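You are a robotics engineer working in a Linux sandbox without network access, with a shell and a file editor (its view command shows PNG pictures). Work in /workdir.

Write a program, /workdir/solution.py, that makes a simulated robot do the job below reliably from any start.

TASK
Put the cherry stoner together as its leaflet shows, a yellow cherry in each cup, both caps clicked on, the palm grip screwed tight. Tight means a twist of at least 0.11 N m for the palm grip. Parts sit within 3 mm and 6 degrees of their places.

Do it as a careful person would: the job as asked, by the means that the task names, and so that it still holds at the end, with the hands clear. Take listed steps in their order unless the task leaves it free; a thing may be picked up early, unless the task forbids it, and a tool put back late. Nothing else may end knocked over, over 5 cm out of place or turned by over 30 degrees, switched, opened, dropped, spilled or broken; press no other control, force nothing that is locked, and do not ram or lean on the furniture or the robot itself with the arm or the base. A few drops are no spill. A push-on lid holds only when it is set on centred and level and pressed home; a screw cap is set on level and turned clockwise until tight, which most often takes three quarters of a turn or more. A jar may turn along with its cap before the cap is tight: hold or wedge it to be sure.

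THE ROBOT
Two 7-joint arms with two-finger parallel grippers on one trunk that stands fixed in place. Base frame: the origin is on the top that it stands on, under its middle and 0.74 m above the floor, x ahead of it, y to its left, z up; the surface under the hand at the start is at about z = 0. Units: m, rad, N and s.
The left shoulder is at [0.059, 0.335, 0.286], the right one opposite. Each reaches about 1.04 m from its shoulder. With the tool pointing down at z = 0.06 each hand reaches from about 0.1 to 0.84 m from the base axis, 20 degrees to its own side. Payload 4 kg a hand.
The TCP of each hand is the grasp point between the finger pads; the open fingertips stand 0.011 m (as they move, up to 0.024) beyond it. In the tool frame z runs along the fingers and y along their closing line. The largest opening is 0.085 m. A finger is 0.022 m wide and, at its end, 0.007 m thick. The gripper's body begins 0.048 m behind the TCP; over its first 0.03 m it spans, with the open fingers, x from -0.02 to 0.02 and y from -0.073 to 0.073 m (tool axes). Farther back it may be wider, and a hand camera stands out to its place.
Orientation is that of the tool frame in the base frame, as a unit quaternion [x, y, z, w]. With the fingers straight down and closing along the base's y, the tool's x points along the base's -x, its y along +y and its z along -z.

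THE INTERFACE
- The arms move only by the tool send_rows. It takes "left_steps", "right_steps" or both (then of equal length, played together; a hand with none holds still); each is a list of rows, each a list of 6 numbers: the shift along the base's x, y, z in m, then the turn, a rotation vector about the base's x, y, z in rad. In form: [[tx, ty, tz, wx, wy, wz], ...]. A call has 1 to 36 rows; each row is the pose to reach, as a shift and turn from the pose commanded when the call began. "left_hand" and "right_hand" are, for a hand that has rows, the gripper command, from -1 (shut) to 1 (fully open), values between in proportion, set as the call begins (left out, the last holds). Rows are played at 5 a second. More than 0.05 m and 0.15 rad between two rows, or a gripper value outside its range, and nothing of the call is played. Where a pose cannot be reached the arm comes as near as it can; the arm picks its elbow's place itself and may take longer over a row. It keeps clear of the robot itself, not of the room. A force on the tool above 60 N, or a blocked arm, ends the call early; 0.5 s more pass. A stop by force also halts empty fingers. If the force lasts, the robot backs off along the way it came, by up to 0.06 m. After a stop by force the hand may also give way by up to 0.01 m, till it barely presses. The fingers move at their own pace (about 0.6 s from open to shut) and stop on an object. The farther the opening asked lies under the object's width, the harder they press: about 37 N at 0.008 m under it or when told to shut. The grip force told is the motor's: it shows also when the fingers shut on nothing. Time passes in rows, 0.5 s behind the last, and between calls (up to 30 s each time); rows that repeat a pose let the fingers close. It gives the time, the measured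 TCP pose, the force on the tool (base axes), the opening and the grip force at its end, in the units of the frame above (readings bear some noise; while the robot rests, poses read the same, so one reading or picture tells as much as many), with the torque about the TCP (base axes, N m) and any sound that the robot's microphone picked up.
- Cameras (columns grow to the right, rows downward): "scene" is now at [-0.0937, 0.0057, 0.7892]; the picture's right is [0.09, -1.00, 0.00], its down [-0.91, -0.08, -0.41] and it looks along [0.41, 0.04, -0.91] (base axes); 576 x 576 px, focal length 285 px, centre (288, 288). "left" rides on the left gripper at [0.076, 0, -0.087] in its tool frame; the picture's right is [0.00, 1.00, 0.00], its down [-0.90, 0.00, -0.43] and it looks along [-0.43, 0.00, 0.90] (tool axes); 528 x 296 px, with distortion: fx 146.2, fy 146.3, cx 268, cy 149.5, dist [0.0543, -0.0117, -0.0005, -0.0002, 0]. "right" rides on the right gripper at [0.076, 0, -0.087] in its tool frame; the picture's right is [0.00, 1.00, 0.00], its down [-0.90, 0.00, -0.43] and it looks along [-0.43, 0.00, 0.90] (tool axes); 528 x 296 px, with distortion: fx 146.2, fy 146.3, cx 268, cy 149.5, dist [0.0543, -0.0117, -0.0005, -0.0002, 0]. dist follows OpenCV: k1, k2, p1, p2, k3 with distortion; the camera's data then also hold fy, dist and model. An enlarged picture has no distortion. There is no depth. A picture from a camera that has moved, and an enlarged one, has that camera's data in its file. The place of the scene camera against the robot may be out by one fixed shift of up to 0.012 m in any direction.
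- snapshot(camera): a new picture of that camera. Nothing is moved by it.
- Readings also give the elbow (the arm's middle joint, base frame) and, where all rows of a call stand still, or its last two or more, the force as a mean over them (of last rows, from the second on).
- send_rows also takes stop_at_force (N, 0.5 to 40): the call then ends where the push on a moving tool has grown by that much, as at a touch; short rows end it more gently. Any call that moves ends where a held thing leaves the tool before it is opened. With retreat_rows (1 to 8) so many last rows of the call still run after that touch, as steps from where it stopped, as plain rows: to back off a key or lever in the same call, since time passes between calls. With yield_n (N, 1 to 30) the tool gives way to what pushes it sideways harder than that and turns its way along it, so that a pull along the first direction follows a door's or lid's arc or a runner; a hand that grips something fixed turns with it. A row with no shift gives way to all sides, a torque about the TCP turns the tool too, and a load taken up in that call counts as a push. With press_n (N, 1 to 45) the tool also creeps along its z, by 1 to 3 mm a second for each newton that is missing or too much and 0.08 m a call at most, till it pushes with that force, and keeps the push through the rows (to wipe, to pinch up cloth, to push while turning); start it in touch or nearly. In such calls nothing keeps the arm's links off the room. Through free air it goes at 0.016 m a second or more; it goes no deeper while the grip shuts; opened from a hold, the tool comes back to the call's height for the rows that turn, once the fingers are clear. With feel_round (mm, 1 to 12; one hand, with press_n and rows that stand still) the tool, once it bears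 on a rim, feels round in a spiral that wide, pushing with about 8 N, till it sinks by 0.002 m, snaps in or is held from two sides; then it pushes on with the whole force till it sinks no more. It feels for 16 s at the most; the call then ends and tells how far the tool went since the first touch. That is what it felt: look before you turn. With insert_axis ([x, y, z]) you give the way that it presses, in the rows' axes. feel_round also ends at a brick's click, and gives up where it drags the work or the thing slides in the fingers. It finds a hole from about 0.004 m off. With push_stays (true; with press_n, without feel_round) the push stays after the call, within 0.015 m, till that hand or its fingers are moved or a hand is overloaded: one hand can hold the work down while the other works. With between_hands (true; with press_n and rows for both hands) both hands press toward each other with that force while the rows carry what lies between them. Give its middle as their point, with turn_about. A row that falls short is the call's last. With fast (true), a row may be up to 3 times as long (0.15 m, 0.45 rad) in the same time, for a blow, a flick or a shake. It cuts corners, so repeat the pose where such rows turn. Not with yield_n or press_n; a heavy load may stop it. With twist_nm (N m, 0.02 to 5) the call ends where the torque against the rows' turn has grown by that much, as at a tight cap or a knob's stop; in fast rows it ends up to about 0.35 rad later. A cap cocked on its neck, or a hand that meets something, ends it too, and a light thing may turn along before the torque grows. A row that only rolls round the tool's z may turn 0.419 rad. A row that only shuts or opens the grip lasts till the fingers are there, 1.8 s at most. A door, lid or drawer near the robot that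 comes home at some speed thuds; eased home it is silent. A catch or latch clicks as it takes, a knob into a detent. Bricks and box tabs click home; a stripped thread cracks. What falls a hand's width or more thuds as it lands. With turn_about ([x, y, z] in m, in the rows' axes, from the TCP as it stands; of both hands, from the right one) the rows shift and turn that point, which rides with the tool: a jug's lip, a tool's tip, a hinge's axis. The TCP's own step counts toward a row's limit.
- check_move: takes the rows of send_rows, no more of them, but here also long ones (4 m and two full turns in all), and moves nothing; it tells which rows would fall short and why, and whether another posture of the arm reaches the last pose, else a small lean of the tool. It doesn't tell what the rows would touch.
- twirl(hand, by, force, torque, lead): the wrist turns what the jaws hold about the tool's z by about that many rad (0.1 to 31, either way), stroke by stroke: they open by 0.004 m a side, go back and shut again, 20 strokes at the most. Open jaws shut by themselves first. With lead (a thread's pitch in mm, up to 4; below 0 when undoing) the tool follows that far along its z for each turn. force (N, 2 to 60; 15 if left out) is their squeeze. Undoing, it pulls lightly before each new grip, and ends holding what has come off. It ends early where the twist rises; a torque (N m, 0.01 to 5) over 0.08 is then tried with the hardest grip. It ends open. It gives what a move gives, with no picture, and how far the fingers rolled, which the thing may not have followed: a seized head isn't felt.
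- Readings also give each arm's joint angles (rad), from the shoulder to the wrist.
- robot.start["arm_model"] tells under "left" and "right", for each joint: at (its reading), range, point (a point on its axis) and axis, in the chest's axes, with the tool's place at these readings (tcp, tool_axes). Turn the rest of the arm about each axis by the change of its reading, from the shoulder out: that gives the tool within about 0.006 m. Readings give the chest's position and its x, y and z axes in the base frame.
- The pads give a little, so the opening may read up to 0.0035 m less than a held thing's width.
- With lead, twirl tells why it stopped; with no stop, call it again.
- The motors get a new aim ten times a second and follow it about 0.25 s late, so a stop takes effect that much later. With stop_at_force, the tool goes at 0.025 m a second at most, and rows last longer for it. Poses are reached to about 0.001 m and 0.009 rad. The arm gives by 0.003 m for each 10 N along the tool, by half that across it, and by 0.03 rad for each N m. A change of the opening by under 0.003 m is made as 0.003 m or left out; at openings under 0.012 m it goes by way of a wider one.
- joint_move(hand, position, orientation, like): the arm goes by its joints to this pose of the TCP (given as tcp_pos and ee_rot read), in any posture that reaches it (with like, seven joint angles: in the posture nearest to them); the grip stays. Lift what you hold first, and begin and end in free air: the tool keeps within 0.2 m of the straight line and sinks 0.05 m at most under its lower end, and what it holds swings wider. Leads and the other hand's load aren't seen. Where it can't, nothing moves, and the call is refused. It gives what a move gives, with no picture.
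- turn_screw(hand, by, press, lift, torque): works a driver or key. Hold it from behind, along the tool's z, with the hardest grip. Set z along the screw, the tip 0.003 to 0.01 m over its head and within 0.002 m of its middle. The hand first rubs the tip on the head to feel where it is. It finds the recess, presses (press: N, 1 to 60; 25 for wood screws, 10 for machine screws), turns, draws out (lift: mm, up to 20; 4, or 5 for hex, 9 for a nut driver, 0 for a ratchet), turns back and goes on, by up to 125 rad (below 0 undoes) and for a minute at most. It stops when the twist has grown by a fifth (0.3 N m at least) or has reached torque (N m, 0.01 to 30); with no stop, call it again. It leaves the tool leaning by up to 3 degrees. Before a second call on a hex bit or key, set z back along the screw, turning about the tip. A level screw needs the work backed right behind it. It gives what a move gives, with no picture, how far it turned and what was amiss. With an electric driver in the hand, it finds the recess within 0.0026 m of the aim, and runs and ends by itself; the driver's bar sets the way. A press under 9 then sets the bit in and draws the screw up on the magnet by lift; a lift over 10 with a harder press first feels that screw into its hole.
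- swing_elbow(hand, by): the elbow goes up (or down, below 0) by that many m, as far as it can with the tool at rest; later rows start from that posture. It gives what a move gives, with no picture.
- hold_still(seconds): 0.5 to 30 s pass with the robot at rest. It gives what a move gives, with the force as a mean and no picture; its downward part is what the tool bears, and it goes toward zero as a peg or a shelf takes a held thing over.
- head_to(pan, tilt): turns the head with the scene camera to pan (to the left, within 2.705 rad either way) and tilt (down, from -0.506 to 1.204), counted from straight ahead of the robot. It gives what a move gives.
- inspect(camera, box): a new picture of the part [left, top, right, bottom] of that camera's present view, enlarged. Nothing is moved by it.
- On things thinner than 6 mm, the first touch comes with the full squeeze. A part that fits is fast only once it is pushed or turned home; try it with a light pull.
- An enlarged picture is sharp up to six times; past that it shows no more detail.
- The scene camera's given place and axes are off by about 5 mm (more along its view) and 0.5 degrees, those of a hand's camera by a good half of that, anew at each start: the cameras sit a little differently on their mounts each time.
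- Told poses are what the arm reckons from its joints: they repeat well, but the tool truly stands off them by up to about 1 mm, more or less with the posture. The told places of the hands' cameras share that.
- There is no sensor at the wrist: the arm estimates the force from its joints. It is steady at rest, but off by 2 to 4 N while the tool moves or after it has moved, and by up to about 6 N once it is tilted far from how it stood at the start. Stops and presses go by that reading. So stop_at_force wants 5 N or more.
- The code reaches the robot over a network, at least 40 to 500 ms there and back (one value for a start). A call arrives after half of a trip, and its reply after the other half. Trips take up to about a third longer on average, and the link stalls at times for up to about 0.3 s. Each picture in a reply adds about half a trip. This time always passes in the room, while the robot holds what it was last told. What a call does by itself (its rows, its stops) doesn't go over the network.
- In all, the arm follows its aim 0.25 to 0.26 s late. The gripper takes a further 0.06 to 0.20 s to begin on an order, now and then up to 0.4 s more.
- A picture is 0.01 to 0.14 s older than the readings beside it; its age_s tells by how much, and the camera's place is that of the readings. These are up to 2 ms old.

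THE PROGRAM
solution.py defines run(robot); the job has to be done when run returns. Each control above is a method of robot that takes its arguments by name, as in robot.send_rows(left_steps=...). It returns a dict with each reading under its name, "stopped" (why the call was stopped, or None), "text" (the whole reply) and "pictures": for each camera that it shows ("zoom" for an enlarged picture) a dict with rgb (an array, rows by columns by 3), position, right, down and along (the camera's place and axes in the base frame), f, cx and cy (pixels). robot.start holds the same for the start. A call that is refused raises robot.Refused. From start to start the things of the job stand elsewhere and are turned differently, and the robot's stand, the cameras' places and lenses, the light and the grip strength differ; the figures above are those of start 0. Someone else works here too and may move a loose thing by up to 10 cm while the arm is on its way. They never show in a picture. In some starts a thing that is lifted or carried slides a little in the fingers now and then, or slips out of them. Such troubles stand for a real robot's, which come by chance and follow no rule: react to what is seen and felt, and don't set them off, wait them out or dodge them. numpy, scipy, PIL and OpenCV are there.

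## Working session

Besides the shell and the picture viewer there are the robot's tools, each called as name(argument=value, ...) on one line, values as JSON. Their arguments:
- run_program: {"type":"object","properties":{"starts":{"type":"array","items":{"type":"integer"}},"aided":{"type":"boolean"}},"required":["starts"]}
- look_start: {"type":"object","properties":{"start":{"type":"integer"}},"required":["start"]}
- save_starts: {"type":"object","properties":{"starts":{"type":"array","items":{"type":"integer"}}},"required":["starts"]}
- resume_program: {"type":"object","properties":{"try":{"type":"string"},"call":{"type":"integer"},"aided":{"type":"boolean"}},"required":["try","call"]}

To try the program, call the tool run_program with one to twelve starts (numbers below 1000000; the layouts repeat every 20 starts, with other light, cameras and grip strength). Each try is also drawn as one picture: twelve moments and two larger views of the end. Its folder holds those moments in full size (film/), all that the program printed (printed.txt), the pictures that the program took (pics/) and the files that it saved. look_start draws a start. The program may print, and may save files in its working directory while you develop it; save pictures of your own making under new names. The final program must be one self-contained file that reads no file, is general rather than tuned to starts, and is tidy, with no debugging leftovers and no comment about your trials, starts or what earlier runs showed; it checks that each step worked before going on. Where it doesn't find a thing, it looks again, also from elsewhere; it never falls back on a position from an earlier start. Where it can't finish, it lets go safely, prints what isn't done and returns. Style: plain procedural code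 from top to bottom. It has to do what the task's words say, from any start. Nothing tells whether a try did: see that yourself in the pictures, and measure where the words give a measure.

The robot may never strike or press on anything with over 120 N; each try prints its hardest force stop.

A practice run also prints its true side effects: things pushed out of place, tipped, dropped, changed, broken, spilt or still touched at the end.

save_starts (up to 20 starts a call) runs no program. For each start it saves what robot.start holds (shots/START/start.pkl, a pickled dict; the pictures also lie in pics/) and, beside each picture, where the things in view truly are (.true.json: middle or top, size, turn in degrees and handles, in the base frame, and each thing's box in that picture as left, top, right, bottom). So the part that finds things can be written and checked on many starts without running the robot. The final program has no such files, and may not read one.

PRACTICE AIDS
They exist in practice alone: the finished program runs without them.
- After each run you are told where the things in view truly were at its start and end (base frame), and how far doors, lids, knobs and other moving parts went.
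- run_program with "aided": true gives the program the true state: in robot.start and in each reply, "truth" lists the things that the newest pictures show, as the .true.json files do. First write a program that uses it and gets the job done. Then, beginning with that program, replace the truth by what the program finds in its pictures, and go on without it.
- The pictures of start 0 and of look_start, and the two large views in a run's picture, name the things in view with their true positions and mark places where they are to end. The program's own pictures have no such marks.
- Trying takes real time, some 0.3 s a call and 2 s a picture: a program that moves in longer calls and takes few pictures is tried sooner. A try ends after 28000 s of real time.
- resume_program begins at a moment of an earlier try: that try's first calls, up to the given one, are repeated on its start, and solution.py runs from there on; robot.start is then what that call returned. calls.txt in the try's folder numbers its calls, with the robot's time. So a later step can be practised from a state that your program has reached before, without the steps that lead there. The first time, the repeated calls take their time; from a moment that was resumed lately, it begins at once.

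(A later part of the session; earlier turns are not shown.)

```bash
cd /workdir && wc -l src/* && cat src/10_head.py src/20_arm.py src/25_shapes.py src/27_parts.py
```

```text
   86 src/10_head.py
  177 src/20_arm.py
   52 src/25_shapes.py
   77 src/27_parts.py
  176 src/30_pictures.py
  232 src/40_finding.py
  200 src/50_planning.py
  129 src/60_looking.py
  141 src/70_handling.py
   79 src/80_job.py
 1349 total
"""Puts the cherry stoner together: tray, cup plate, cherries, springs, punch bar, caps, palm grip.

Lengths are in metres and poses are 4x4 matrices in the robot's base frame. A part's own frame has
its origin in the middle of its underside, z up and, for a long part, x along it.
"""
import copy
import itertools
from types import SimpleNamespace

import cv2
import numpy as np
from scipy import ndimage
from scipy.optimize import least_squares
from scipy.spatial import ConvexHull
from scipy.spatial.transform import Rotation

HANDS = ("left", "right")
SIDE = {"left": 1, "right": -1}
OTHER = {"left": "right", "right": "left"}
UP = np.array([0.0, 0.0, 1.0])

# The arms: shoulder of the left one, link lengths, joint limits, and the hand camera's mount.
SHOULDER = np.array([0.06, 0.33, 0.286])
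UPPER_ARM, FOREARM, WRIST_TO_TCP = 0.421, 0.3144, 0.3095
JOINT_LIMITS = np.array([3.054, 2.199, 3.054, 2.531, 3.054, 2.042, 3.054])
CAMERA_IN_TOOL = np.array([[0.0, -0.9021, -0.4315, 0.076],
                           [1.0, 0.0, 0.0, 0.0],
                           [0.0, -0.4315, 0.9021, -0.087],
                           [0.0, 0.0, 0.0, 1.0]])

# What the program knows at any moment.
S = SimpleNamespace()


class Setback(Exception):
    """A step did not work out; the caller may try it again."""


# ---------------------------------------------------------------- poses

def shift(x=0.0, y=0.0, z=0.0):
    pose = np.eye(4)
    pose[:3, 3] = x, y, z
    return pose


def turn(x=0.0, y=0.0, z=0.0):
    """The pose that turns by a rotation vector."""
    pose = np.eye(4)
    pose[:3, :3] = cv2.Rodrigues(np.array([x, y, z], float))[0]
    return pose


def flat_pose(x, y, z=0.0, yaw=0.0):
    return shift(x, y, z) @ turn(z=yaw)


def tool_pose(place, yaw=0.0, lean=0.0):
    """Fingers down; at yaw 0 the camera faces the robot, and a positive lean raises it."""
    return shift(*place) @ turn(z=yaw) @ turn(y=np.pi + lean)


def inverse(pose):
    return np.linalg.inv(pose)


def apply(pose, points):
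    return np.asarray(points, float) @ pose[:3, :3].T + pose[:3, 3]


def rotation_between(first, second):
    return Rotation.from_matrix(second[:3, :3] @ first[:3, :3].T).as_rotvec()


def distance(first, second):
    return np.linalg.norm(first[:3, 3] - second[:3, 3])


def yaw_of(pose):
    return np.arctan2(pose[1, 0], pose[0, 0])


def unit(vectors):
    return vectors / np.maximum(np.linalg.norm(vectors, axis=-1, keepdims=True), 1e-12)


# ---------------------------------------------------------------- kinematics

def zyz_angles(frames):
    return (np.arctan2(frames[..., 1, 2], frames[..., 0, 2]),
            np.arccos(np.clip(frames[..., 2, 2], -1, 1)),
            np.arctan2(frames[..., 2, 1], -frames[..., 2, 0]))


def postures(hand, poses, swivel=0.35):
    """Approximate joint angles for tool poses, with the elbow swung outward from straight up."""
    mirror = np.diag([1.0, SIDE[hand], 1.0, 1.0])
    poses = mirror @ np.asarray(poses) @ mirror
    span = poses[..., :3, 3] - WRIST_TO_TCP * poses[..., :3, 2] - SHOULDER
    length = np.linalg.norm(span, axis=-1, keepdims=True)
    along = span / length
    outward = unit(np.cross(UP, along))
    height = np.cos(swivel) * np.cross(along, outward) + np.sin(swivel) * outward
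    cosine = np.clip((UPPER_ARM**2 + length**2 - FOREARM**2) / (2 * UPPER_ARM * length), -1, 1)
    upper = cosine * along + np.sqrt(1 - cosine**2) * height
    fore = unit(span - UPPER_ARM * upper)
    hinge = np.cross(height, along)
    q1, q2, q3 = zyz_angles(np.stack([np.cross(hinge, upper), hinge, upper], -1))
    q4 = np.arccos(np.clip((upper * fore).sum(-1), -1, 1))
    wrist = np.stack([np.cross(hinge, fore), hinge, fore], -2) @ poses[..., :3, :3]
    q5, q6, q7 = zyz_angles(wrist)
    return np.stack([-q1, q2, q3, q4, q5, q6, (q7 + 2 * np.pi) % (2 * np.pi) - np.pi], -1)


def strain(hand, poses):
    """How awkward tool poses are for an arm: 0 when easy, infinite when out of reach."""
    angles = postures(hand, poses)
    room = JOINT_LIMITS - np.abs(angles)
    room[..., [0, 2]] = 1.0
    room[..., 3] = np.minimum(room[..., 3] + 0.02, angles[..., 3] - 0.45)
    room[..., 6] -= 0.25
    cost = (np.clip(1 - room / 0.45, 0, None)**2).sum(-1)
    return np.where(room.min(-1) > 0.04, cost, np.inf)


def shoulder_place(hand):
    return SHOULDER[:2] * [1, SIDE[hand]]


def glide(hand, first, second, fine=1):
    """Poses a row apart from one pose to the next.

    The tool rolls the way that the wrist has room for, and a long move bends round the shoulder.
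    """
    axis = np.cross(first[:3, 2], second[:3, 2])
    swing = unit(axis) * np.arctan2(np.linalg.norm(axis), first[:3, 2] @ second[:3, 2])
    roll = yaw_of(inverse(turn(*swing) @ first) @ second)
    far = distance(first, second) > 0.15
    if abs(roll) > 0.8 or far:
        here = distance(first, tool(hand)) < 0.005 and np.linalg.norm(rotation_between(first, tool(hand))) < 0.05
        begin = joints(hand)[6] if here else postures(hand, first)[6]
        wanted = SIDE[hand] * (postures(hand, second)[6] - begin)
        roll += 2 * np.pi * np.round((wanted - roll) / (2 * np.pi))
    line = np.linspace(first[:3, 3], second[:3, 3], 21)
    if far:
        spokes = line[:, :2] - shoulder_place(hand)
        radii = np.linalg.norm(spokes, axis=1, keepdims=True)
        line[:, :2] += unit(spokes) * np.clip(min(radii[0, 0], radii[-1, 0], 0.44) - radii, 0, None)
    length = 20 * np.linalg.norm(np.diff(line, axis=0), axis=1).max()
    count = fine * int(np.ceil(max(length / 0.047, np.hypot(roll, np.linalg.norm(swing)) / 0.14, 1)))
    poses = []
    for part in np.arange(1, count + 1) / count:
        pose = turn(*swing * part) @ first @ turn(z=roll * part)
        pose[:3, 3] = [np.interp(20 * part, range(21), line[:, axis]) for axis in range(3)]
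        poses.append(pose)
    return poses


def trace(hand, stops):
    return [pose for pair in zip(stops, stops[1:]) for pose in glide(hand, *pair)]


# ---------------------------------------------------------------- moving

def command(name, **arguments):
    reply = getattr(S.robot, name)(**arguments)
    if "left_tcp_pos" in reply:
        S.reading = reply
    return reply


def tool(hand):
    pose = shift(*S.reading[hand + "_tcp_pos"])
    pose[:3, :3] = Rotation.from_quat(S.reading[hand + "_ee_rot"]).as_matrix()
    return pose


def joints(hand):
    return np.array(S.reading[hand + "_joint angles"])


def opening(hand):
    return S.reading[hand + "_finger_gap"]


def tip_depth(gap):
    """How far the fingertips stand beyond the TCP."""
    return 0.024 - 0.013 * ((gap - 0.01) / 0.075)**2


def rows_for(hand, poses):
    aim = S.aim[hand]
    return [np.r_[pose[:3, 3] - aim[:3, 3], rotation_between(aim, pose)].tolist() for pose in poses]


def forget_aim(hand):
    """The commanded pose is not told; after a stop it is taken from the readings again."""
    S.aim[hand], S.aim_count[hand] = tool(hand), 1


def settle_aim(hand, pose):
    """Averages the readings of free moves into the commanded pose."""
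    if distance(pose, tool(hand)) > 0.002:
        forget_aim(hand)
        return
    S.aim_count[hand] += 1
    share = 1 / S.aim_count[hand]
    aim = turn(*share * rotation_between(pose, tool(hand))) @ pose
    aim[:3, 3] = pose[:3, 3] + share * (tool(hand)[:3, 3] - pose[:3, 3])
    S.aim[hand] = aim


def play(paths, gap=None, **options):
    """Plays a list of poses for each given hand; tells whether all of them arrived."""
    count = max(len(poses) for poses in paths.values())
    paths = {hand: poses + poses[-1:] * (count - len(poses)) for hand, poses in paths.items()}
    for begin in range(0, count, 36):
        arguments = {hand + "_steps": rows_for(hand, poses[begin:begin + 36]) for hand, poses in paths.items()}
        if gap is not None:
            arguments.update({hand + "_hand": float(np.clip(gap / 0.0425 - 1, -1, 1)) for hand in paths})
        reply = command("send_rows", **arguments, **options)
        short = any("out of reach" in key for key in reply)
        for hand, poses in paths.items():
            if short or reply["stopped"] or "press_n" in options:
                forget_aim(hand)
            else:
                settle_aim(hand, poses[begin:begin + 36][-1])
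        if short or reply["stopped"]:
            return False
    return True


def move(hand, *stops, **options):
    return play({hand: trace(hand, [S.aim[hand], *stops])}, **options)


def set_gap(hand, gap):
    play({hand: [S.aim[hand]]}, gap=gap)


def arm_follows(hand, stops):
    """Asks the robot whether the arm can go through these poses from where it is."""
    poses = trace(hand, [S.aim[hand], *stops])
    poses = poses[::-1][::len(poses) // 36 + 1][::-1]
    try:
        reply = command("check_move", **{hand + "_steps": rows_for(hand, poses)})
    except S.robot.Refused:
        return False
    return not any("would fall short" in key for key in reply)


def jump(hand, pose):
    """Goes by the joints to a pose high above the table, into the arm's usual posture."""
    try:
        command("joint_move", hand=hand, position=pose[:3, 3].tolist(),
                orientation=Rotation.from_matrix(pose[:3, :3]).as_quat().tolist(),
                like=postures(hand, pose).tolist())
    except S.robot.Refused:
        return False
    forget_aim(hand)
    return distance(pose, tool(hand)) < 0.005


# ---------------------------------------------------------------- shapes

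def block(x, y, z):
    """The corners of a box, from its spans in mm."""
    return np.array(list(itertools.product(x, y, z))) / 1000


def ring(radius, z, x=0.0, count=24):
    angles = np.arange(count) * 2 * np.pi / count
    return np.column_stack([x + radius * np.cos(angles), radius * np.sin(angles), np.full(count, z)]) / 1000


def rod(radius, z, x=0.0):
    return np.vstack([ring(radius, height, x) for height in z])


def ball(radius):
    return np.vstack([ring(radius * np.sin(angle), radius * (1 - np.cos(angle)))
                      for angle in np.linspace(0, np.pi, 13)])


def limb(first, second, radius):
    """A rod between two points of the base frame."""
    along = unit(second - first)
    across = unit(np.cross(along, [0.9, 0.3, 0.1]))
    circle = ring(1000 * radius, 0, count=12) @ [across, np.cross(along, across), along]
    return np.vstack([first + circle, second + circle])


def gripper_blocks(gap):
    """The gripper and the wrist, in the tool frame."""
    half, tip = 500 * gap, 1000 * tip_depth(gap)
    fingers = [block((-wide, wide), (side * half, side * (half + thick)), (back, tip - front))
               for wide, thick, front, back in ((11, 7, 0, tip - 38), (11, 13.5, 6.5, tip - 40),
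                                                (14, 22, 35, tip - 46), (18, 35, 43, -50))
               for side in (-1, 1)]
    return fingers + [block((-20, 20), (-75, 75), (-103, -48)), block((-47, 47), (-47, 47), (-350, -103)),
                      block((-56, -30), (-16, 16), (-125, -84)), block((55, 100), (-22, 22), (-125, -84)),
                      block((0, 88), (-46, 46), (-220, -125))]


TRUNK = [rod(50, (0, 95)), block((-35, 75), (-26, 26), (93, 119)), block((-45, 22), (-24, 24), (119, 500))]
TRUNK += [rod(50, (0, 340)) + [SHOULDER[0], side * SHOULDER[1], 0] for side in (-1, 1)]


def arm_pieces(hand):
    """An arm as it stands now, without its gripper."""
    elbow = np.array(S.reading[hand + "_elbow"])
    wrist = apply(tool(hand), [0, 0, -WRIST_TO_TCP])
    return [limb(SHOULDER * [1, SIDE[hand], 1], elbow, 0.075), limb(elbow, wrist, 0.06)]


# ---------------------------------------------------------------- the things on the table

PARTS = {"tray": 1, "plate": 1, "bar": 1, "palm grip": 1, "cap": 2, "cherry": 6, "spring": 2}
POSTS = (-115, 115)
CUPS = (-80, -48, -16, 16, 48, 80)
PUNCHES = [rod(2.5, (0, 30), x) for x in CUPS]
GRIP_HEAD = np.vstack([ring(11, 15), rod(20, (18.5, 27)), ring(16, 31), ring(8, 34)])

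# Each kind of thing as convex pieces.
SOLIDS = {
    "base": [block((-135, 135), (-45, 45), (0, 12))]
    + [rod(radius, span, x) for x in POSTS for radius, span in ((9.5, (12, 44)), (4, (44, 136)))]
    + [block((end * 55, end * 101), (-28, 28), (12, 21)) for end in (-1, 1)],
    "tray": [block((-97, 97), (-24, 24), (0, 24))],
    "plate": [block((-130, 130), (-19, 19), (0, 10))],
    "cherry": [ball(12)],
    "spring": [rod(7, (0, 56))],
    "bar": [block((-130, 130), (-12, 12), (30, 42)), rod(3, (42, 54))] + PUNCHES,
    "cap": [rod(9, (0, 20))],
    "palm grip": [GRIP_HEAD, rod(11, (0, 15))],
    "cherry holder": [block((-75, 75), (-50, 50), (0, 13))],
    "spring holder": [block((-50, 50), (-25, 25), (0, 12))] + [rod(4, (12, 32), x) for x in (-20, 20)],
    "bar holder": [block((-110, 110), (-22, 22), (0, 4))]
    + [block((end * 94, end * 108), (-22, 22), (4, 46)) for end in (-1, 1)],
    "hidden bar holder": [block((-150, 150), (-22, 22), (0, 4))]
    + [block((end * 55, end * 150), (-22, 22), (4, 46)) for end in (-1, 1)],
    "leaflet": [np.vstack([block((-210, 210), (4, -188), (0,)), block((-210, 210), (-92,), (265,))])],
}


def sight(kind, look, least, faces, holes=(), rest=np.eye(4), turns=0, floors=(0.0,), pinch=None):
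    """How a kind of thing shows in one of its resting poses, and how it is taken from there.

    The outlines of its faces and holes are matched against the look of its material, and count from the
    least merit on. It is sought through so many half turns, on floors of the given heights. The pinch
    gives, in mm, the width, the height at which it is held, how far the tips reach below that, and the
    places along it where it may be held, best first.
    """
    return SimpleNamespace(kind=kind, look=look, least=least, faces=faces, holes=list(holes), rest=rest,
                           turns=turns, floors=floors, pinch=pinch, upright=rest[2, 2] > 0.5)


RAISED = (0.0, 0.011)
ALONG = (0, 8, -8, 16, -16, 26, -26)
SIGHTS = [
    sight("base", "grey", 1.25, [block((-135, 135), (-45, 45), (12,))], turns=1),
    sight("leaflet", "white", 0.8, [block((-210, 210), (-4, 4), (0,))], turns=1),
    sight("cherry holder", "beech", 0.85, [block((-75, 75), (-50, 50), (13,))], turns=1),
    sight("spring holder", "beech", 0.85, [block((-50, 50), (-25, 25), (12,))], turns=1),
    sight("bar holder", "beech", 0.65, [block((-108, 108), (-22, 22), (4,))], turns=1),
    sight("tray", "red", 0.9, SOLIDS["tray"], turns=1, pinch=(48, 14, 8, ALONG)),
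    sight("plate", "white", 1.1, [block((-130, 130), (-19, 19), (10,))],
          [ring(7.7, 10, x) for x in CUPS] + [ring(4.5, 10, x) for x in POSTS], turns=1, pinch=(38, 6, 4, ALONG)),
    sight("bar", "grey", 1.0, [block((-130, 130), (-12, 12), (42,))], [ring(4.7, 42, x) for x in POSTS],
          turns=1, floors=(0.01,), pinch=(24, 36, 8, ALONG)),
    sight("bar", "grey", 0.8, [block((-130, 130), (12,), (30, 42))] + PUNCHES,
          rest=shift(0, 0.036, 0.012) @ turn(x=np.pi / 2), turns=2, floors=(0.0, 0.01), pinch=(12, 12, 7, (32, -32))),
    sight("palm grip", "black", 1.1, [GRIP_HEAD], floors=RAISED, pinch=(40, 23, 7, (0,))),
    sight("cap", "red", 0.85, SOLIDS["cap"], floors=RAISED, pinch=(18, 13, 7, (0,))),
    sight("cherry", "fruit", 0.8, SOLIDS["cherry"], floors=RAISED, pinch=(24, 12, 6, (0,))),
    sight("spring", "wire", 0.9, SOLIDS["spring"], floors=RAISED, pinch=(14, 45, 12, (0,))),
    sight("spring", "wire", 0.95, SOLIDS["spring"], rest=shift(-0.028, 0, 0.007) @ turn(y=np.pi / 2), turns=1,
          floors=RAISED, pinch=(14, 7, 5, (15,))),
]
UPRIGHT = {seen.kind: seen for seen in SIGHTS if seen.upright}


def step(kind, x, z, entry):
    """A part's seat on the base, and how far above it the part first meets what guides it (mm)."""
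    return SimpleNamespace(kind=kind, seat=shift(x / 1000, 0, z / 1000), entry=entry / 1000)


STEPS = ([step("tray", 0, 12, 9), step("plate", 0, 44, 92)] + [step("cherry", x, 51, 3) for x in CUPS]
         + [step("spring", x, 54, 82) for x in POSTS] + [step("bar", 0, 80, 26)]
         + [step("cap", x, 123, 13) for x in POSTS] + [step("palm grip", 0, 122, 12)])
```

```bash
cd /workdir && cat src/30_pictures.py src/40_finding.py
```

```text
# ---------------------------------------------------------------- pictures

PIXELS_A_METRE = 2000


def camera_frame(data):
    pose = shift(*data["position"])
    pose[:3, :3] = Rotation.from_matrix(np.column_stack([data["right"], data["down"], data["along"]])).as_matrix()
    return pose


def camera_pose(picture):
    return picture.told @ S.mount[picture.camera]


def project(picture, points):
    local = apply(inverse(camera_pose(picture)), points)
    return local[..., :2] / np.maximum(local[..., 2:], 0.005) * picture.f + picture.centre


def paint(picture, pieces, grow=0):
    """Marks the pixels that these convex pieces cover."""
    mask = np.zeros(picture.rgb.shape[:2], np.uint8)
    for piece in pieces:
        if apply(inverse(camera_pose(picture)), piece)[:, 2].min() > 0.005:
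            cv2.fillConvexPoly(mask, cv2.convexHull(project(picture, piece).round().astype(np.int32)), 1)
    return cv2.dilate(mask, np.ones((2 * grow + 1, 2 * grow + 1), np.uint8)) > 0


def develop(picture, robot_pieces):
    """Adds where the robot is not in the way, and brightness and tints as against the wooden top."""
    picture.clear = ~paint(picture, robot_pieces, 4)
    red, green, blue = cv2.split(np.log(cv2.GaussianBlur(picture.rgb.astype(np.float32), (0, 0), 0.8) + 12))
    tints = np.dstack([green, red - green, green - blue])
    wood = picture.clear & (np.abs(tints - [4.9, 0.27, 0.6]) < [0.8, 0.17, 0.3]).all(-1)
    if wood.mean() > 0.05:
        S.wood[picture.camera] = np.median(tints[wood][::7], axis=0)
    picture.wood = S.wood[picture.camera]
    picture.tints = (tints - picture.wood).astype(np.float32)
    picture.look = None
    return picture


def enlarge(camera, box):
    data = command("inspect", camera=camera, box=[int(edge) for edge in box])["pictures"]["zoom"]
    picture = SimpleNamespace(camera=camera, rgb=np.asarray(data["rgb"]), told=camera_frame(data), f=data["f"],
                              centre=np.array([data["cx"], data["cy"]]) - 0.5)
    pieces = list(TRUNK)
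    for hand in HANDS:
        pieces += arm_pieces(hand) + [apply(tool(hand), piece) for piece in gripper_blocks(opening(hand))]
    return develop(picture, pieces)


def photograph(camera, points):
    """A list with one enlarged picture that takes in these points, or none if they are out of view."""
    lens = S.lens[camera]
    told = camera_frame(lens) if camera == "scene" else tool(camera) @ CAMERA_IN_TOOL
    local = apply(inverse(told @ S.mount[camera]), points)
    rays = np.clip(local[:, :2] / np.maximum(local[:, 2:], 0.01), -1.6, 1.6)
    square = (rays**2).sum(1, keepdims=True)
    k1, k2 = lens.get("dist", (0, 0))[:2]
    pixels = rays * (1 + k1 * square + k2 * square**2) * lens["f"] + [lens["cx"], lens["cy"]]
    size = np.array(np.shape(lens["rgb"])[1::-1])
    low, high = np.clip(pixels.min(0), 0, size), np.clip(pixels.max(0) + 1, 0, size)
    if (high - low).min() < 8:
        return []
    span = size * min(1, max(*(high - low) / size, lens["f"] / (PIXELS_A_METRE * max(local[:, 2].mean(), 0.1))))
    low = np.clip((low + high - span) / 2, 0, size - span)
    return [enlarge(camera, [*low, *low + span])]


def without(pictures, things):
    """The pictures with these things blanked out."""
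    pieces = [apply(thing.pose, piece) for thing in things for piece in SOLIDS[thing.kind]]
    pictures = [copy.copy(picture) for picture in pictures]
    for picture in pictures:
        picture.clear = picture.clear & ~paint(picture, pieces, 3)
    return pictures


def grid(low, high, step):
    """A patch of the table: rows run along x, columns along y."""
    low = np.asarray(low[:2], float)
    return SimpleNamespace(low=low, step=step, shape=tuple(((high[:2] - low) / step).astype(int) + 1))


def from_above(picture, image, area, height):
    """What an image holds where the points of a level patch appear in it; 0 outside of it."""
    view = inverse(camera_pose(picture))[:3] @ np.array(
        [[0, area.step, area.low[0]], [area.step, 0, area.low[1]], [0, 0, height], [0, 0, 1]])
    lens = np.array([[picture.f, 0, picture.centre[0]], [0, picture.f, picture.centre[1]], [0, 0, 1]])
    return cv2.warpPerspective(image.astype(np.float32), lens @ view, area.shape[::-1],
                               flags=cv2.INTER_LINEAR | cv2.WARP_INVERSE_MAP)


def ramp(values, zero, one):
    return np.clip((values - zero) / (one - zero), 0, 1)


# ---------------------------------------------------------------- calibration on the wood grain

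def grain_map(pictures, area):
    """The table's grain as seen from one place, and where it is bare wood."""
    grain, bare = np.zeros(area.shape, np.float32), np.zeros(area.shape, bool)
    for picture in pictures:
        wood = picture.clear & (np.abs(picture.tints) < [0.8, 0.1, 0.2]).all(-1)
        light = from_above(picture, picture.tints @ [2, 0, -1], area, 0)
        detail = cv2.GaussianBlur(light, (0, 0), 0.9) - cv2.GaussianBlur(light, (0, 0), 2.6)
        good = (from_above(picture, wood, area, 0) > 0.99) & (np.abs(detail) < 0.09)
        good = cv2.erode(good.astype(np.uint8), np.ones((9, 9), np.uint8)) > 0
        grain[good] = detail[good]
        bare |= good
    return grain, cv2.blur(bare.astype(np.float32), (36, 36)) > 0.93


def match_grain(first, second, area, reach):
    """Pairs of table points that show the same grain in two maps, with a weight matrix for each."""
    half = 18
    both = first[1] & second[1]
    edge = half + reach
    pairs = []
    for i, j in itertools.product(*(range(edge, size - edge, 28) for size in area.shape)):
        if not both[i, j]:
            continue
        score = cv2.matchTemplate(second[0][i - edge:i + edge, j - edge:j + edge],
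                                  first[0][i - half:i + half, j - half:j + half], cv2.TM_CCOEFF_NORMED)
        k, m = np.unravel_index(score.argmax(), score.shape)
        if score[k, m] < 0.55 or not (0 < k < 2 * reach and 0 < m < 2 * reach):
            continue
        top = score[k - 1:k + 2, m - 1:m + 2].astype(float)
        skew = (top[0, 2] + top[2, 0] - top[0, 0] - top[2, 2]) / 4
        sharpness = np.array([[top[:, 1] @ [-1, 2, -1], skew], [skew, top[1] @ [-1, 2, -1]]])
        if np.linalg.eigvalsh(sharpness)[0] > 0.001:
            peak = np.linalg.solve(sharpness, [top[2, 1] - top[0, 1], top[1, 2] - top[1, 0]]) / 2
            spots = np.array([[i, j], [i + k - reach, j + m - reach] + peak]) * area.step + area.low
            pairs.append((*spots, np.linalg.cholesky(np.linalg.inv(np.linalg.inv(sharpness) / 20 + np.eye(2)))))
    return [np.array(column) for column in zip(*pairs)]


def calibrate(views, area):
    """Corrects how the three cameras sit, so that all views agree on the grain."""
    cameras = list(S.mount)
    spread = np.array([[0.012] * 3 + [0.01] * 3 if camera == "scene" else [0.003] * 3 + [0.005] * 3
                       for camera in cameras]).ravel()

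    def mounts(values):
        return {camera: shift(*six[:3]) @ turn(*six[3:]) for camera, six in zip(cameras, values.reshape(-1, 6))}

    def rays(view, spots):
        return apply(inverse(camera_pose(view[0])), np.column_stack([spots, np.zeros(len(spots))]))

    def landing(view, directions, mount):
        pose = view[0].told @ mount[view[0].camera]
        directions = directions @ pose[:3, :3].T
        return pose[:2, 3] - directions[:, :2] * pose[2, 3] / directions[:, 2:]

    def misfit(values, links):
        mount = mounts(values)
        gaps = [np.einsum("ni,nij->nj", landing(a, rays_a, mount) - landing(b, rays_b, mount), weights).ravel()
                for a, rays_a, b, rays_b, weights in links]
        return np.concatenate([1000 * gap for gap in gaps] + [values / spread])

    values = np.zeros(len(spread))
    for reach in (30, 6, 3):
        maps = [grain_map(view, area) for view in views]
        links = []
        for (a, map_a), (b, map_b) in itertools.combinations(zip(views, maps), 2):
            pairs = match_grain(map_a, map_b, area, reach)
            if pairs:
                links.append((a, rays(a, pairs[0]), b, rays(b, pairs[1]), pairs[2]))
        result = least_squares(misfit, values, args=(links,), loss="soft_l1", f_scale=0.3, x_scale=0.001, max_nfev=30)
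        values = result.x
        S.mount = mounts(values)
    return np.median(np.abs(result.fun)), len(result.fun) // 2


# ---------------------------------------------------------------- finding things

def likeness(picture, look):
    """How much each pixel looks like a material, from 0 to 1."""
    if look != picture.look:
        light, red, yellow = cv2.split(picture.tints)
        colour = 1 + (red + 0.5 * yellow) / float(picture.wood[1] + 0.5 * picture.wood[2])
        grey = ramp(colour, 0.85, 0.3)
        hue = red - 0.45 * yellow
        scarlet = ramp(hue, 0.3, 0.9)
        if look == "red":
            image = scarlet
        elif look == "grey":
            image = grey * ramp(light, -1.2, -0.7)
        elif look == "white":
            image = grey * ramp(light, -0.4, 0.25)
        elif look == "black":
            image = np.maximum(ramp(light, -0.45, -1.2) * (1 - scarlet), grey * ramp(light, 0.2, -0.6))
        elif look == "fruit":
            image = ramp(light + 2.9 * red + 0.8 * yellow, 0.15, 0.65) * (1 - scarlet)
        elif look == "wire":
            green = np.ascontiguousarray(picture.rgb[..., 1])
            fine = np.abs(np.log((green + 12.0) / (cv2.medianBlur(green, 9) + 12.0)))
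            image = ramp(cv2.blur(np.minimum(fine, 0.3), (5, 5)), 0.04, 0.13) * ramp(cv2.blur(colour, (5, 5)), 1.1, 0.8)
            image = cv2.morphologyEx(image, cv2.MORPH_OPEN, np.ones((5, 5), np.uint8))
        elif look == "beech":
            image = ramp(cv2.blur(hue, (3, 3)), -0.02, 0.06) * ramp(hue, 0.2, 0.12) * (1 - grey)
        else:
            image = np.maximum(ramp(np.abs(hue), 0.15, 0.25), ramp(colour, 1.3, 1.5))
            image = np.maximum(image, ramp(light, -0.9, -1.2))
        picture.look, picture.likeness = look, image.astype(np.float32)
    return picture.likeness


def agreed(pictures, look, area, height):
    """The likeness over a level patch, averaged over the pictures that see it."""
    total = sum(from_above(picture, likeness(picture, look) * picture.clear, area, height) for picture in pictures)
    return total / (0.2 + sum(from_above(picture, picture.clear, area, height) for picture in pictures))


def template(faces, step):
    """A filter that answers to these faces, seen from above, standing out from their surroundings."""
    half = int(np.linalg.norm(np.vstack(faces)[:, :2], axis=1).max() / step) + 6
    mask = np.zeros((2 * half + 1, 2 * half + 1), np.uint8)
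    for face in faces:
        corners = (16 * (face[:, 1::-1] / step + half)).round().astype(np.int32)
        cv2.fillConvexPoly(mask, cv2.convexHull(corners), 1, shift=4)
    gaps = cv2.distanceTransform(1 - mask, cv2.DIST_L2, 3)
    margin = (gaps > 1.5) & (gaps < 4.5)
    return (mask / mask.sum() - 1.4 * margin / margin.sum()).astype(np.float32)


def propose(seen, pictures, area):
    """Likely poses of a thing within a patch of the table, each with its score."""
    levels = {}
    for face in seen.faces:
        face = apply(seen.rest, face)
        for offset in (-0.02, 0, 0.02) if np.ptp(face[:, 2]) > 0.05 else (0,):
            levels.setdefault(round(face[:, 2].mean() + offset, 3), []).append(face)
    steps = int(seen.turns * max(8, np.abs(seen.faces[0]).max() / 0.0025))
    best, choice = np.zeros(area.shape, np.float32), np.zeros(area.shape + (2,))
    for floor in seen.floors:
        maps = {height: agreed(pictures, seen.look, area, floor + height) for height in levels}
        for yaw in np.linspace(0, seen.turns * np.pi, max(steps, 1), endpoint=False):
            score = np.mean([cv2.filter2D(maps[height], -1,
                                          template([apply(turn(z=yaw), face) for face in faces], area.step))
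                             for height, faces in levels.items()], axis=0)
            choice[score > best] = floor, yaw
            best = np.maximum(best, score)
    return [(best[i, j], flat_pose(*area.low + area.step * np.array([i, j]), *choice[i, j]) @ seen.rest)
            for i, j in np.argwhere((best == ndimage.maximum_filter(best, 9)) & (best > 0.08))]


def rim(picture, piece, spacing):
    """Points along the outline that a convex piece shows in a picture, and the way outward at each."""
    eye = camera_pose(picture)
    order = cv2.convexHull(project(picture, piece).astype(np.float32), returnPoints=False)[:, 0]
    corners = piece[np.r_[order, order[0]]]
    sides = np.diff(corners, axis=0)
    lengths = np.linalg.norm(np.cross(sides, unit(corners[1:] - eye[:3, 3])), axis=1) + 1e-9
    ends = np.cumsum(lengths)
    steps = np.arange(spacing / 2, ends[-1], spacing)
    side = np.searchsorted(ends, steps)
    points = corners[side + 1] - sides[side] * ((ends[side] - steps) / lengths[side])[:, None]
    normals = unit(np.cross(sides[side], points - eye[:3, 3]))
    return points, normals * np.sign((normals * (points - piece.mean(0))).sum(1, keepdims=True))


def sample(picture, image, points):
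    pixels = np.clip(project(picture, points), -1e4, 1e4).astype(np.float32)
    return cv2.remap(image, pixels, None, cv2.INTER_LINEAR)


def edges(picture, seen, pose, reach):
    """Looks across a thing's expected outline for the true one.

    Gives the outline's points, their outward normals, how far out the edge lies, and its strength.
    """
    eye = camera_pose(picture)
    rims = []
    for index, piece in enumerate(seen.faces + seen.holes):
        piece = apply(pose, piece)
        if apply(inverse(eye), piece)[:, 2].min() > 0.005:
            points, normals = rim(picture, piece, 0.002)
            rims.append(np.hstack([points, normals if index < len(seen.faces) else -normals]))
    rims = np.vstack(rims + [np.zeros((1, 6))])
    rims = rims[sample(picture, picture.clear.view(np.uint8), rims[None, :, :3])[0] > 0]
    if len(rims) < 4:
        return np.zeros((0, 8))
    points, normals = rims[:, None, :3], rims[:, None, 3:]
    pixel = np.linalg.norm(points - eye[:3, 3], axis=2, keepdims=True) / picture.f
    offsets = np.linspace(-reach, reach, 25)
    inner, outer = (points + normals * (offsets[:, None] + way * np.maximum(1.2 * pixel, reach / 12))
                    for way in (-1, 1))
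    strength = np.linalg.norm(sample(picture, picture.tints, inner) - sample(picture, picture.tints, outer), axis=2)
    strength = 0.3 * np.tanh(strength / 0.3)
    image = likeness(picture, seen.look)
    strength += np.maximum(sample(picture, image, inner) - sample(picture, image, outer), -0.1)
    strength *= np.exp(-0.5 * (offsets / reach)**2) * (sample(picture, picture.clear.view(np.uint8), outer) > 0)
    top = strength.max(1, keepdims=True)
    peak = offsets[strength.argmax(1)][:, None]
    weights = np.maximum(strength - 0.6 * top, 1e-9) * (np.abs(offsets - peak) < reach / 3)
    return np.column_stack([rims, weights @ offsets / weights.sum(1), np.maximum(top[:, 0], 0)])


def fit(seen, pose, pictures, frame, spread, reaches=(0.006, 0.004, 0.003, 0.002, 0.002)):
    """Shifts and turns a pose about a frame until the thing's outline lies on the edges in the pictures.

    The spread tells how far it may be off along and about each axis of the frame. Also tells how
    much of the outline was found from each place of view, best first.
    """
    spread = np.r_[np.maximum(spread, 1e-6), 0.0005]
    values = np.zeros(7)
    start = inverse(frame) @ pose
    for reach in reaches:
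        found = [edges(picture, seen, pose, reach) for picture in pictures]
        eyes = np.vstack([np.tile(picture.told[:3, 3], (len(part), 1)) for picture, part in zip(pictures, found)])
        points, normals, offsets, strengths = np.split(np.vstack(found), [3, 6, 7], axis=1)
        slopes = np.hstack([normals @ frame[:3, :3], np.cross(points - frame[:3, 3], normals) @ frame[:3, :3],
                            np.ones_like(offsets)])
        wanted = offsets[:, 0] + slopes[:, :6] @ values[:6]
        trust = ramp(strengths[:, 0], 0.05, 0.4) / (5 * (0.0003 + 0.0007 * np.linalg.norm(points - eyes, axis=1))**2)
        for _ in range(4):
            weights = trust / (1 + ((wanted - slopes @ values) / (reach / 4))**2)
            values = np.linalg.solve(slopes.T * weights @ slopes + np.diag(spread**-2), slopes.T * weights @ wanted)
        pose = frame @ shift(*values[:3]) @ turn(*values[3:6]) @ start
    hits = (np.abs(wanted - slopes @ values) < 0.001) * ramp(strengths[:, 0], 0.15, 0.5)
    views = np.unique(eyes.round(2), axis=0, return_inverse=True)[1].ravel()
    shares = np.bincount(views, hits, 1) / (np.bincount(views, minlength=1) + 8)
    return pose, (np.sort(shares)[-3:].mean() + hits.sum() / (len(hits) + 8)) / 2


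def boxes_round(pieces):
    """The middles and half sizes of the boxes round these pieces."""
    lows, highs = np.array([(piece.min(0), piece.max(0)) for piece in pieces]).transpose(1, 0, 2)
    return (lows + highs) / 2, (highs - lows) / 2


def least_gap(boxes, points):
    """How near the points come to the boxes; below 0 inside."""
    excess = np.abs(points.T[:, None] - boxes[0].T[..., None]) - boxes[1].T[..., None]
    deepest = excess.max(0).min()
    return deepest if deepest < 0 else np.sqrt((np.maximum(excess, 0)**2).sum(0).min())


def middle(thing):
    return apply(thing.pose, SOLIDS[thing.kind][0].mean(0))


def taken(points, things):
    """Whether any of these points lies within one of the things, or among the clutter."""
    return (any(least_gap(boxes_round(SOLIDS[thing.kind]), apply(inverse(thing.pose), points)) < 0
                for thing in things)
            or np.any(np.linalg.norm(S.clutter - points.mean(0)[:2], axis=1) < 0.012))


def core(kind, pose):
    """Points well inside a thing."""
    piece = apply(pose, SOLIDS[kind][0])
    return np.vstack([piece.mean(0), 0.4 * piece.mean(0) + 0.6 * piece])


def floor_under(place, known):
    """The height of the flat top that lies under a point."""
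    tops = [apply(thing.pose, SOLIDS[thing.kind][0])[:, 2].max() for thing in known
            if thing.kind in ("base", "plate", "cherry holder", "spring holder")
            and least_gap(boxes_round(SOLIDS[thing.kind][:1]), apply(inverse(thing.pose), [place]) * [1, 1, 0]) < 0.001]
    return max([top for top in tops if top < place[2]], default=0.0)


def pin_down(seen, pose, pictures, known):
    """A thing with its pose refined from a rough one, and with how well it matches the pictures."""
    thing = SimpleNamespace(kind=seen.kind, seen=seen, pose=pose, step=None)
    spin = 0.1 * (seen.turns > 0)
    tilt = 0.03 * (seen.kind in ("plate", "bar"))
    thing.pose, thing.match = fit(seen, pose, pictures, shift(*middle(thing)), [0.005] * 3 + [tilt, tilt, spin])
    upright = thing.pose @ inverse(seen.rest)
    floor = floor_under(middle(thing), known)
    level = flat_pose(*upright[:2, 3], floor, yaw_of(upright)) @ seen.rest
    corners = SOLIDS[seen.kind][0]
    if not tilt or np.abs(apply(level, corners) - apply(thing.pose, corners)).max() < 0.004:
        sink = 0.002 * (seen.kind == "cherry" and floor > 0)
        thing.pose, thing.match = fit(seen, level, pictures, shift(*middle(thing)), [0.005, 0.005, sink, 0, 0, spin],
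                                 (0.004, 0.002, 0.002))
    return thing


def search(kind, count, pictures, area, known):
    """Up to so many things of a kind that the pictures show within a patch, besides the known ones."""
    candidates = []
    for seen in SIGHTS:
        if seen.kind == kind:
            proposals = sorted(propose(seen, pictures, area), key=lambda proposal: -proposal[0])
            free = (proposal for proposal in proposals if not taken(core(kind, proposal[1]), known))
            for score, pose in itertools.islice(free, count + 4):
                candidates.append(pin_down(seen, pose, pictures, known))
                candidates[-1].merit = candidates[-1].match + score
    found = []
    for thing in sorted(candidates, key=lambda thing: -thing.merit):
        if thing.merit > thing.seen.least and len(found) < count and not taken(core(kind, thing.pose), known + found):
            found.append(thing)
    return found


def find_clutter(pictures, area, known):
    """Spots where something else stands that is tall and not of wood."""
    pictures = without(pictures, known)
    solid = np.min([agreed(pictures, "gaudy", area, height) for height in (0.02, 0.045, 0.07)], axis=0)
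    solid = ndimage.binary_dilation(ndimage.binary_erosion(solid > 0.7, iterations=4), iterations=9)
    return np.argwhere(solid[::5, ::5]) * 5 * area.step + area.low
```

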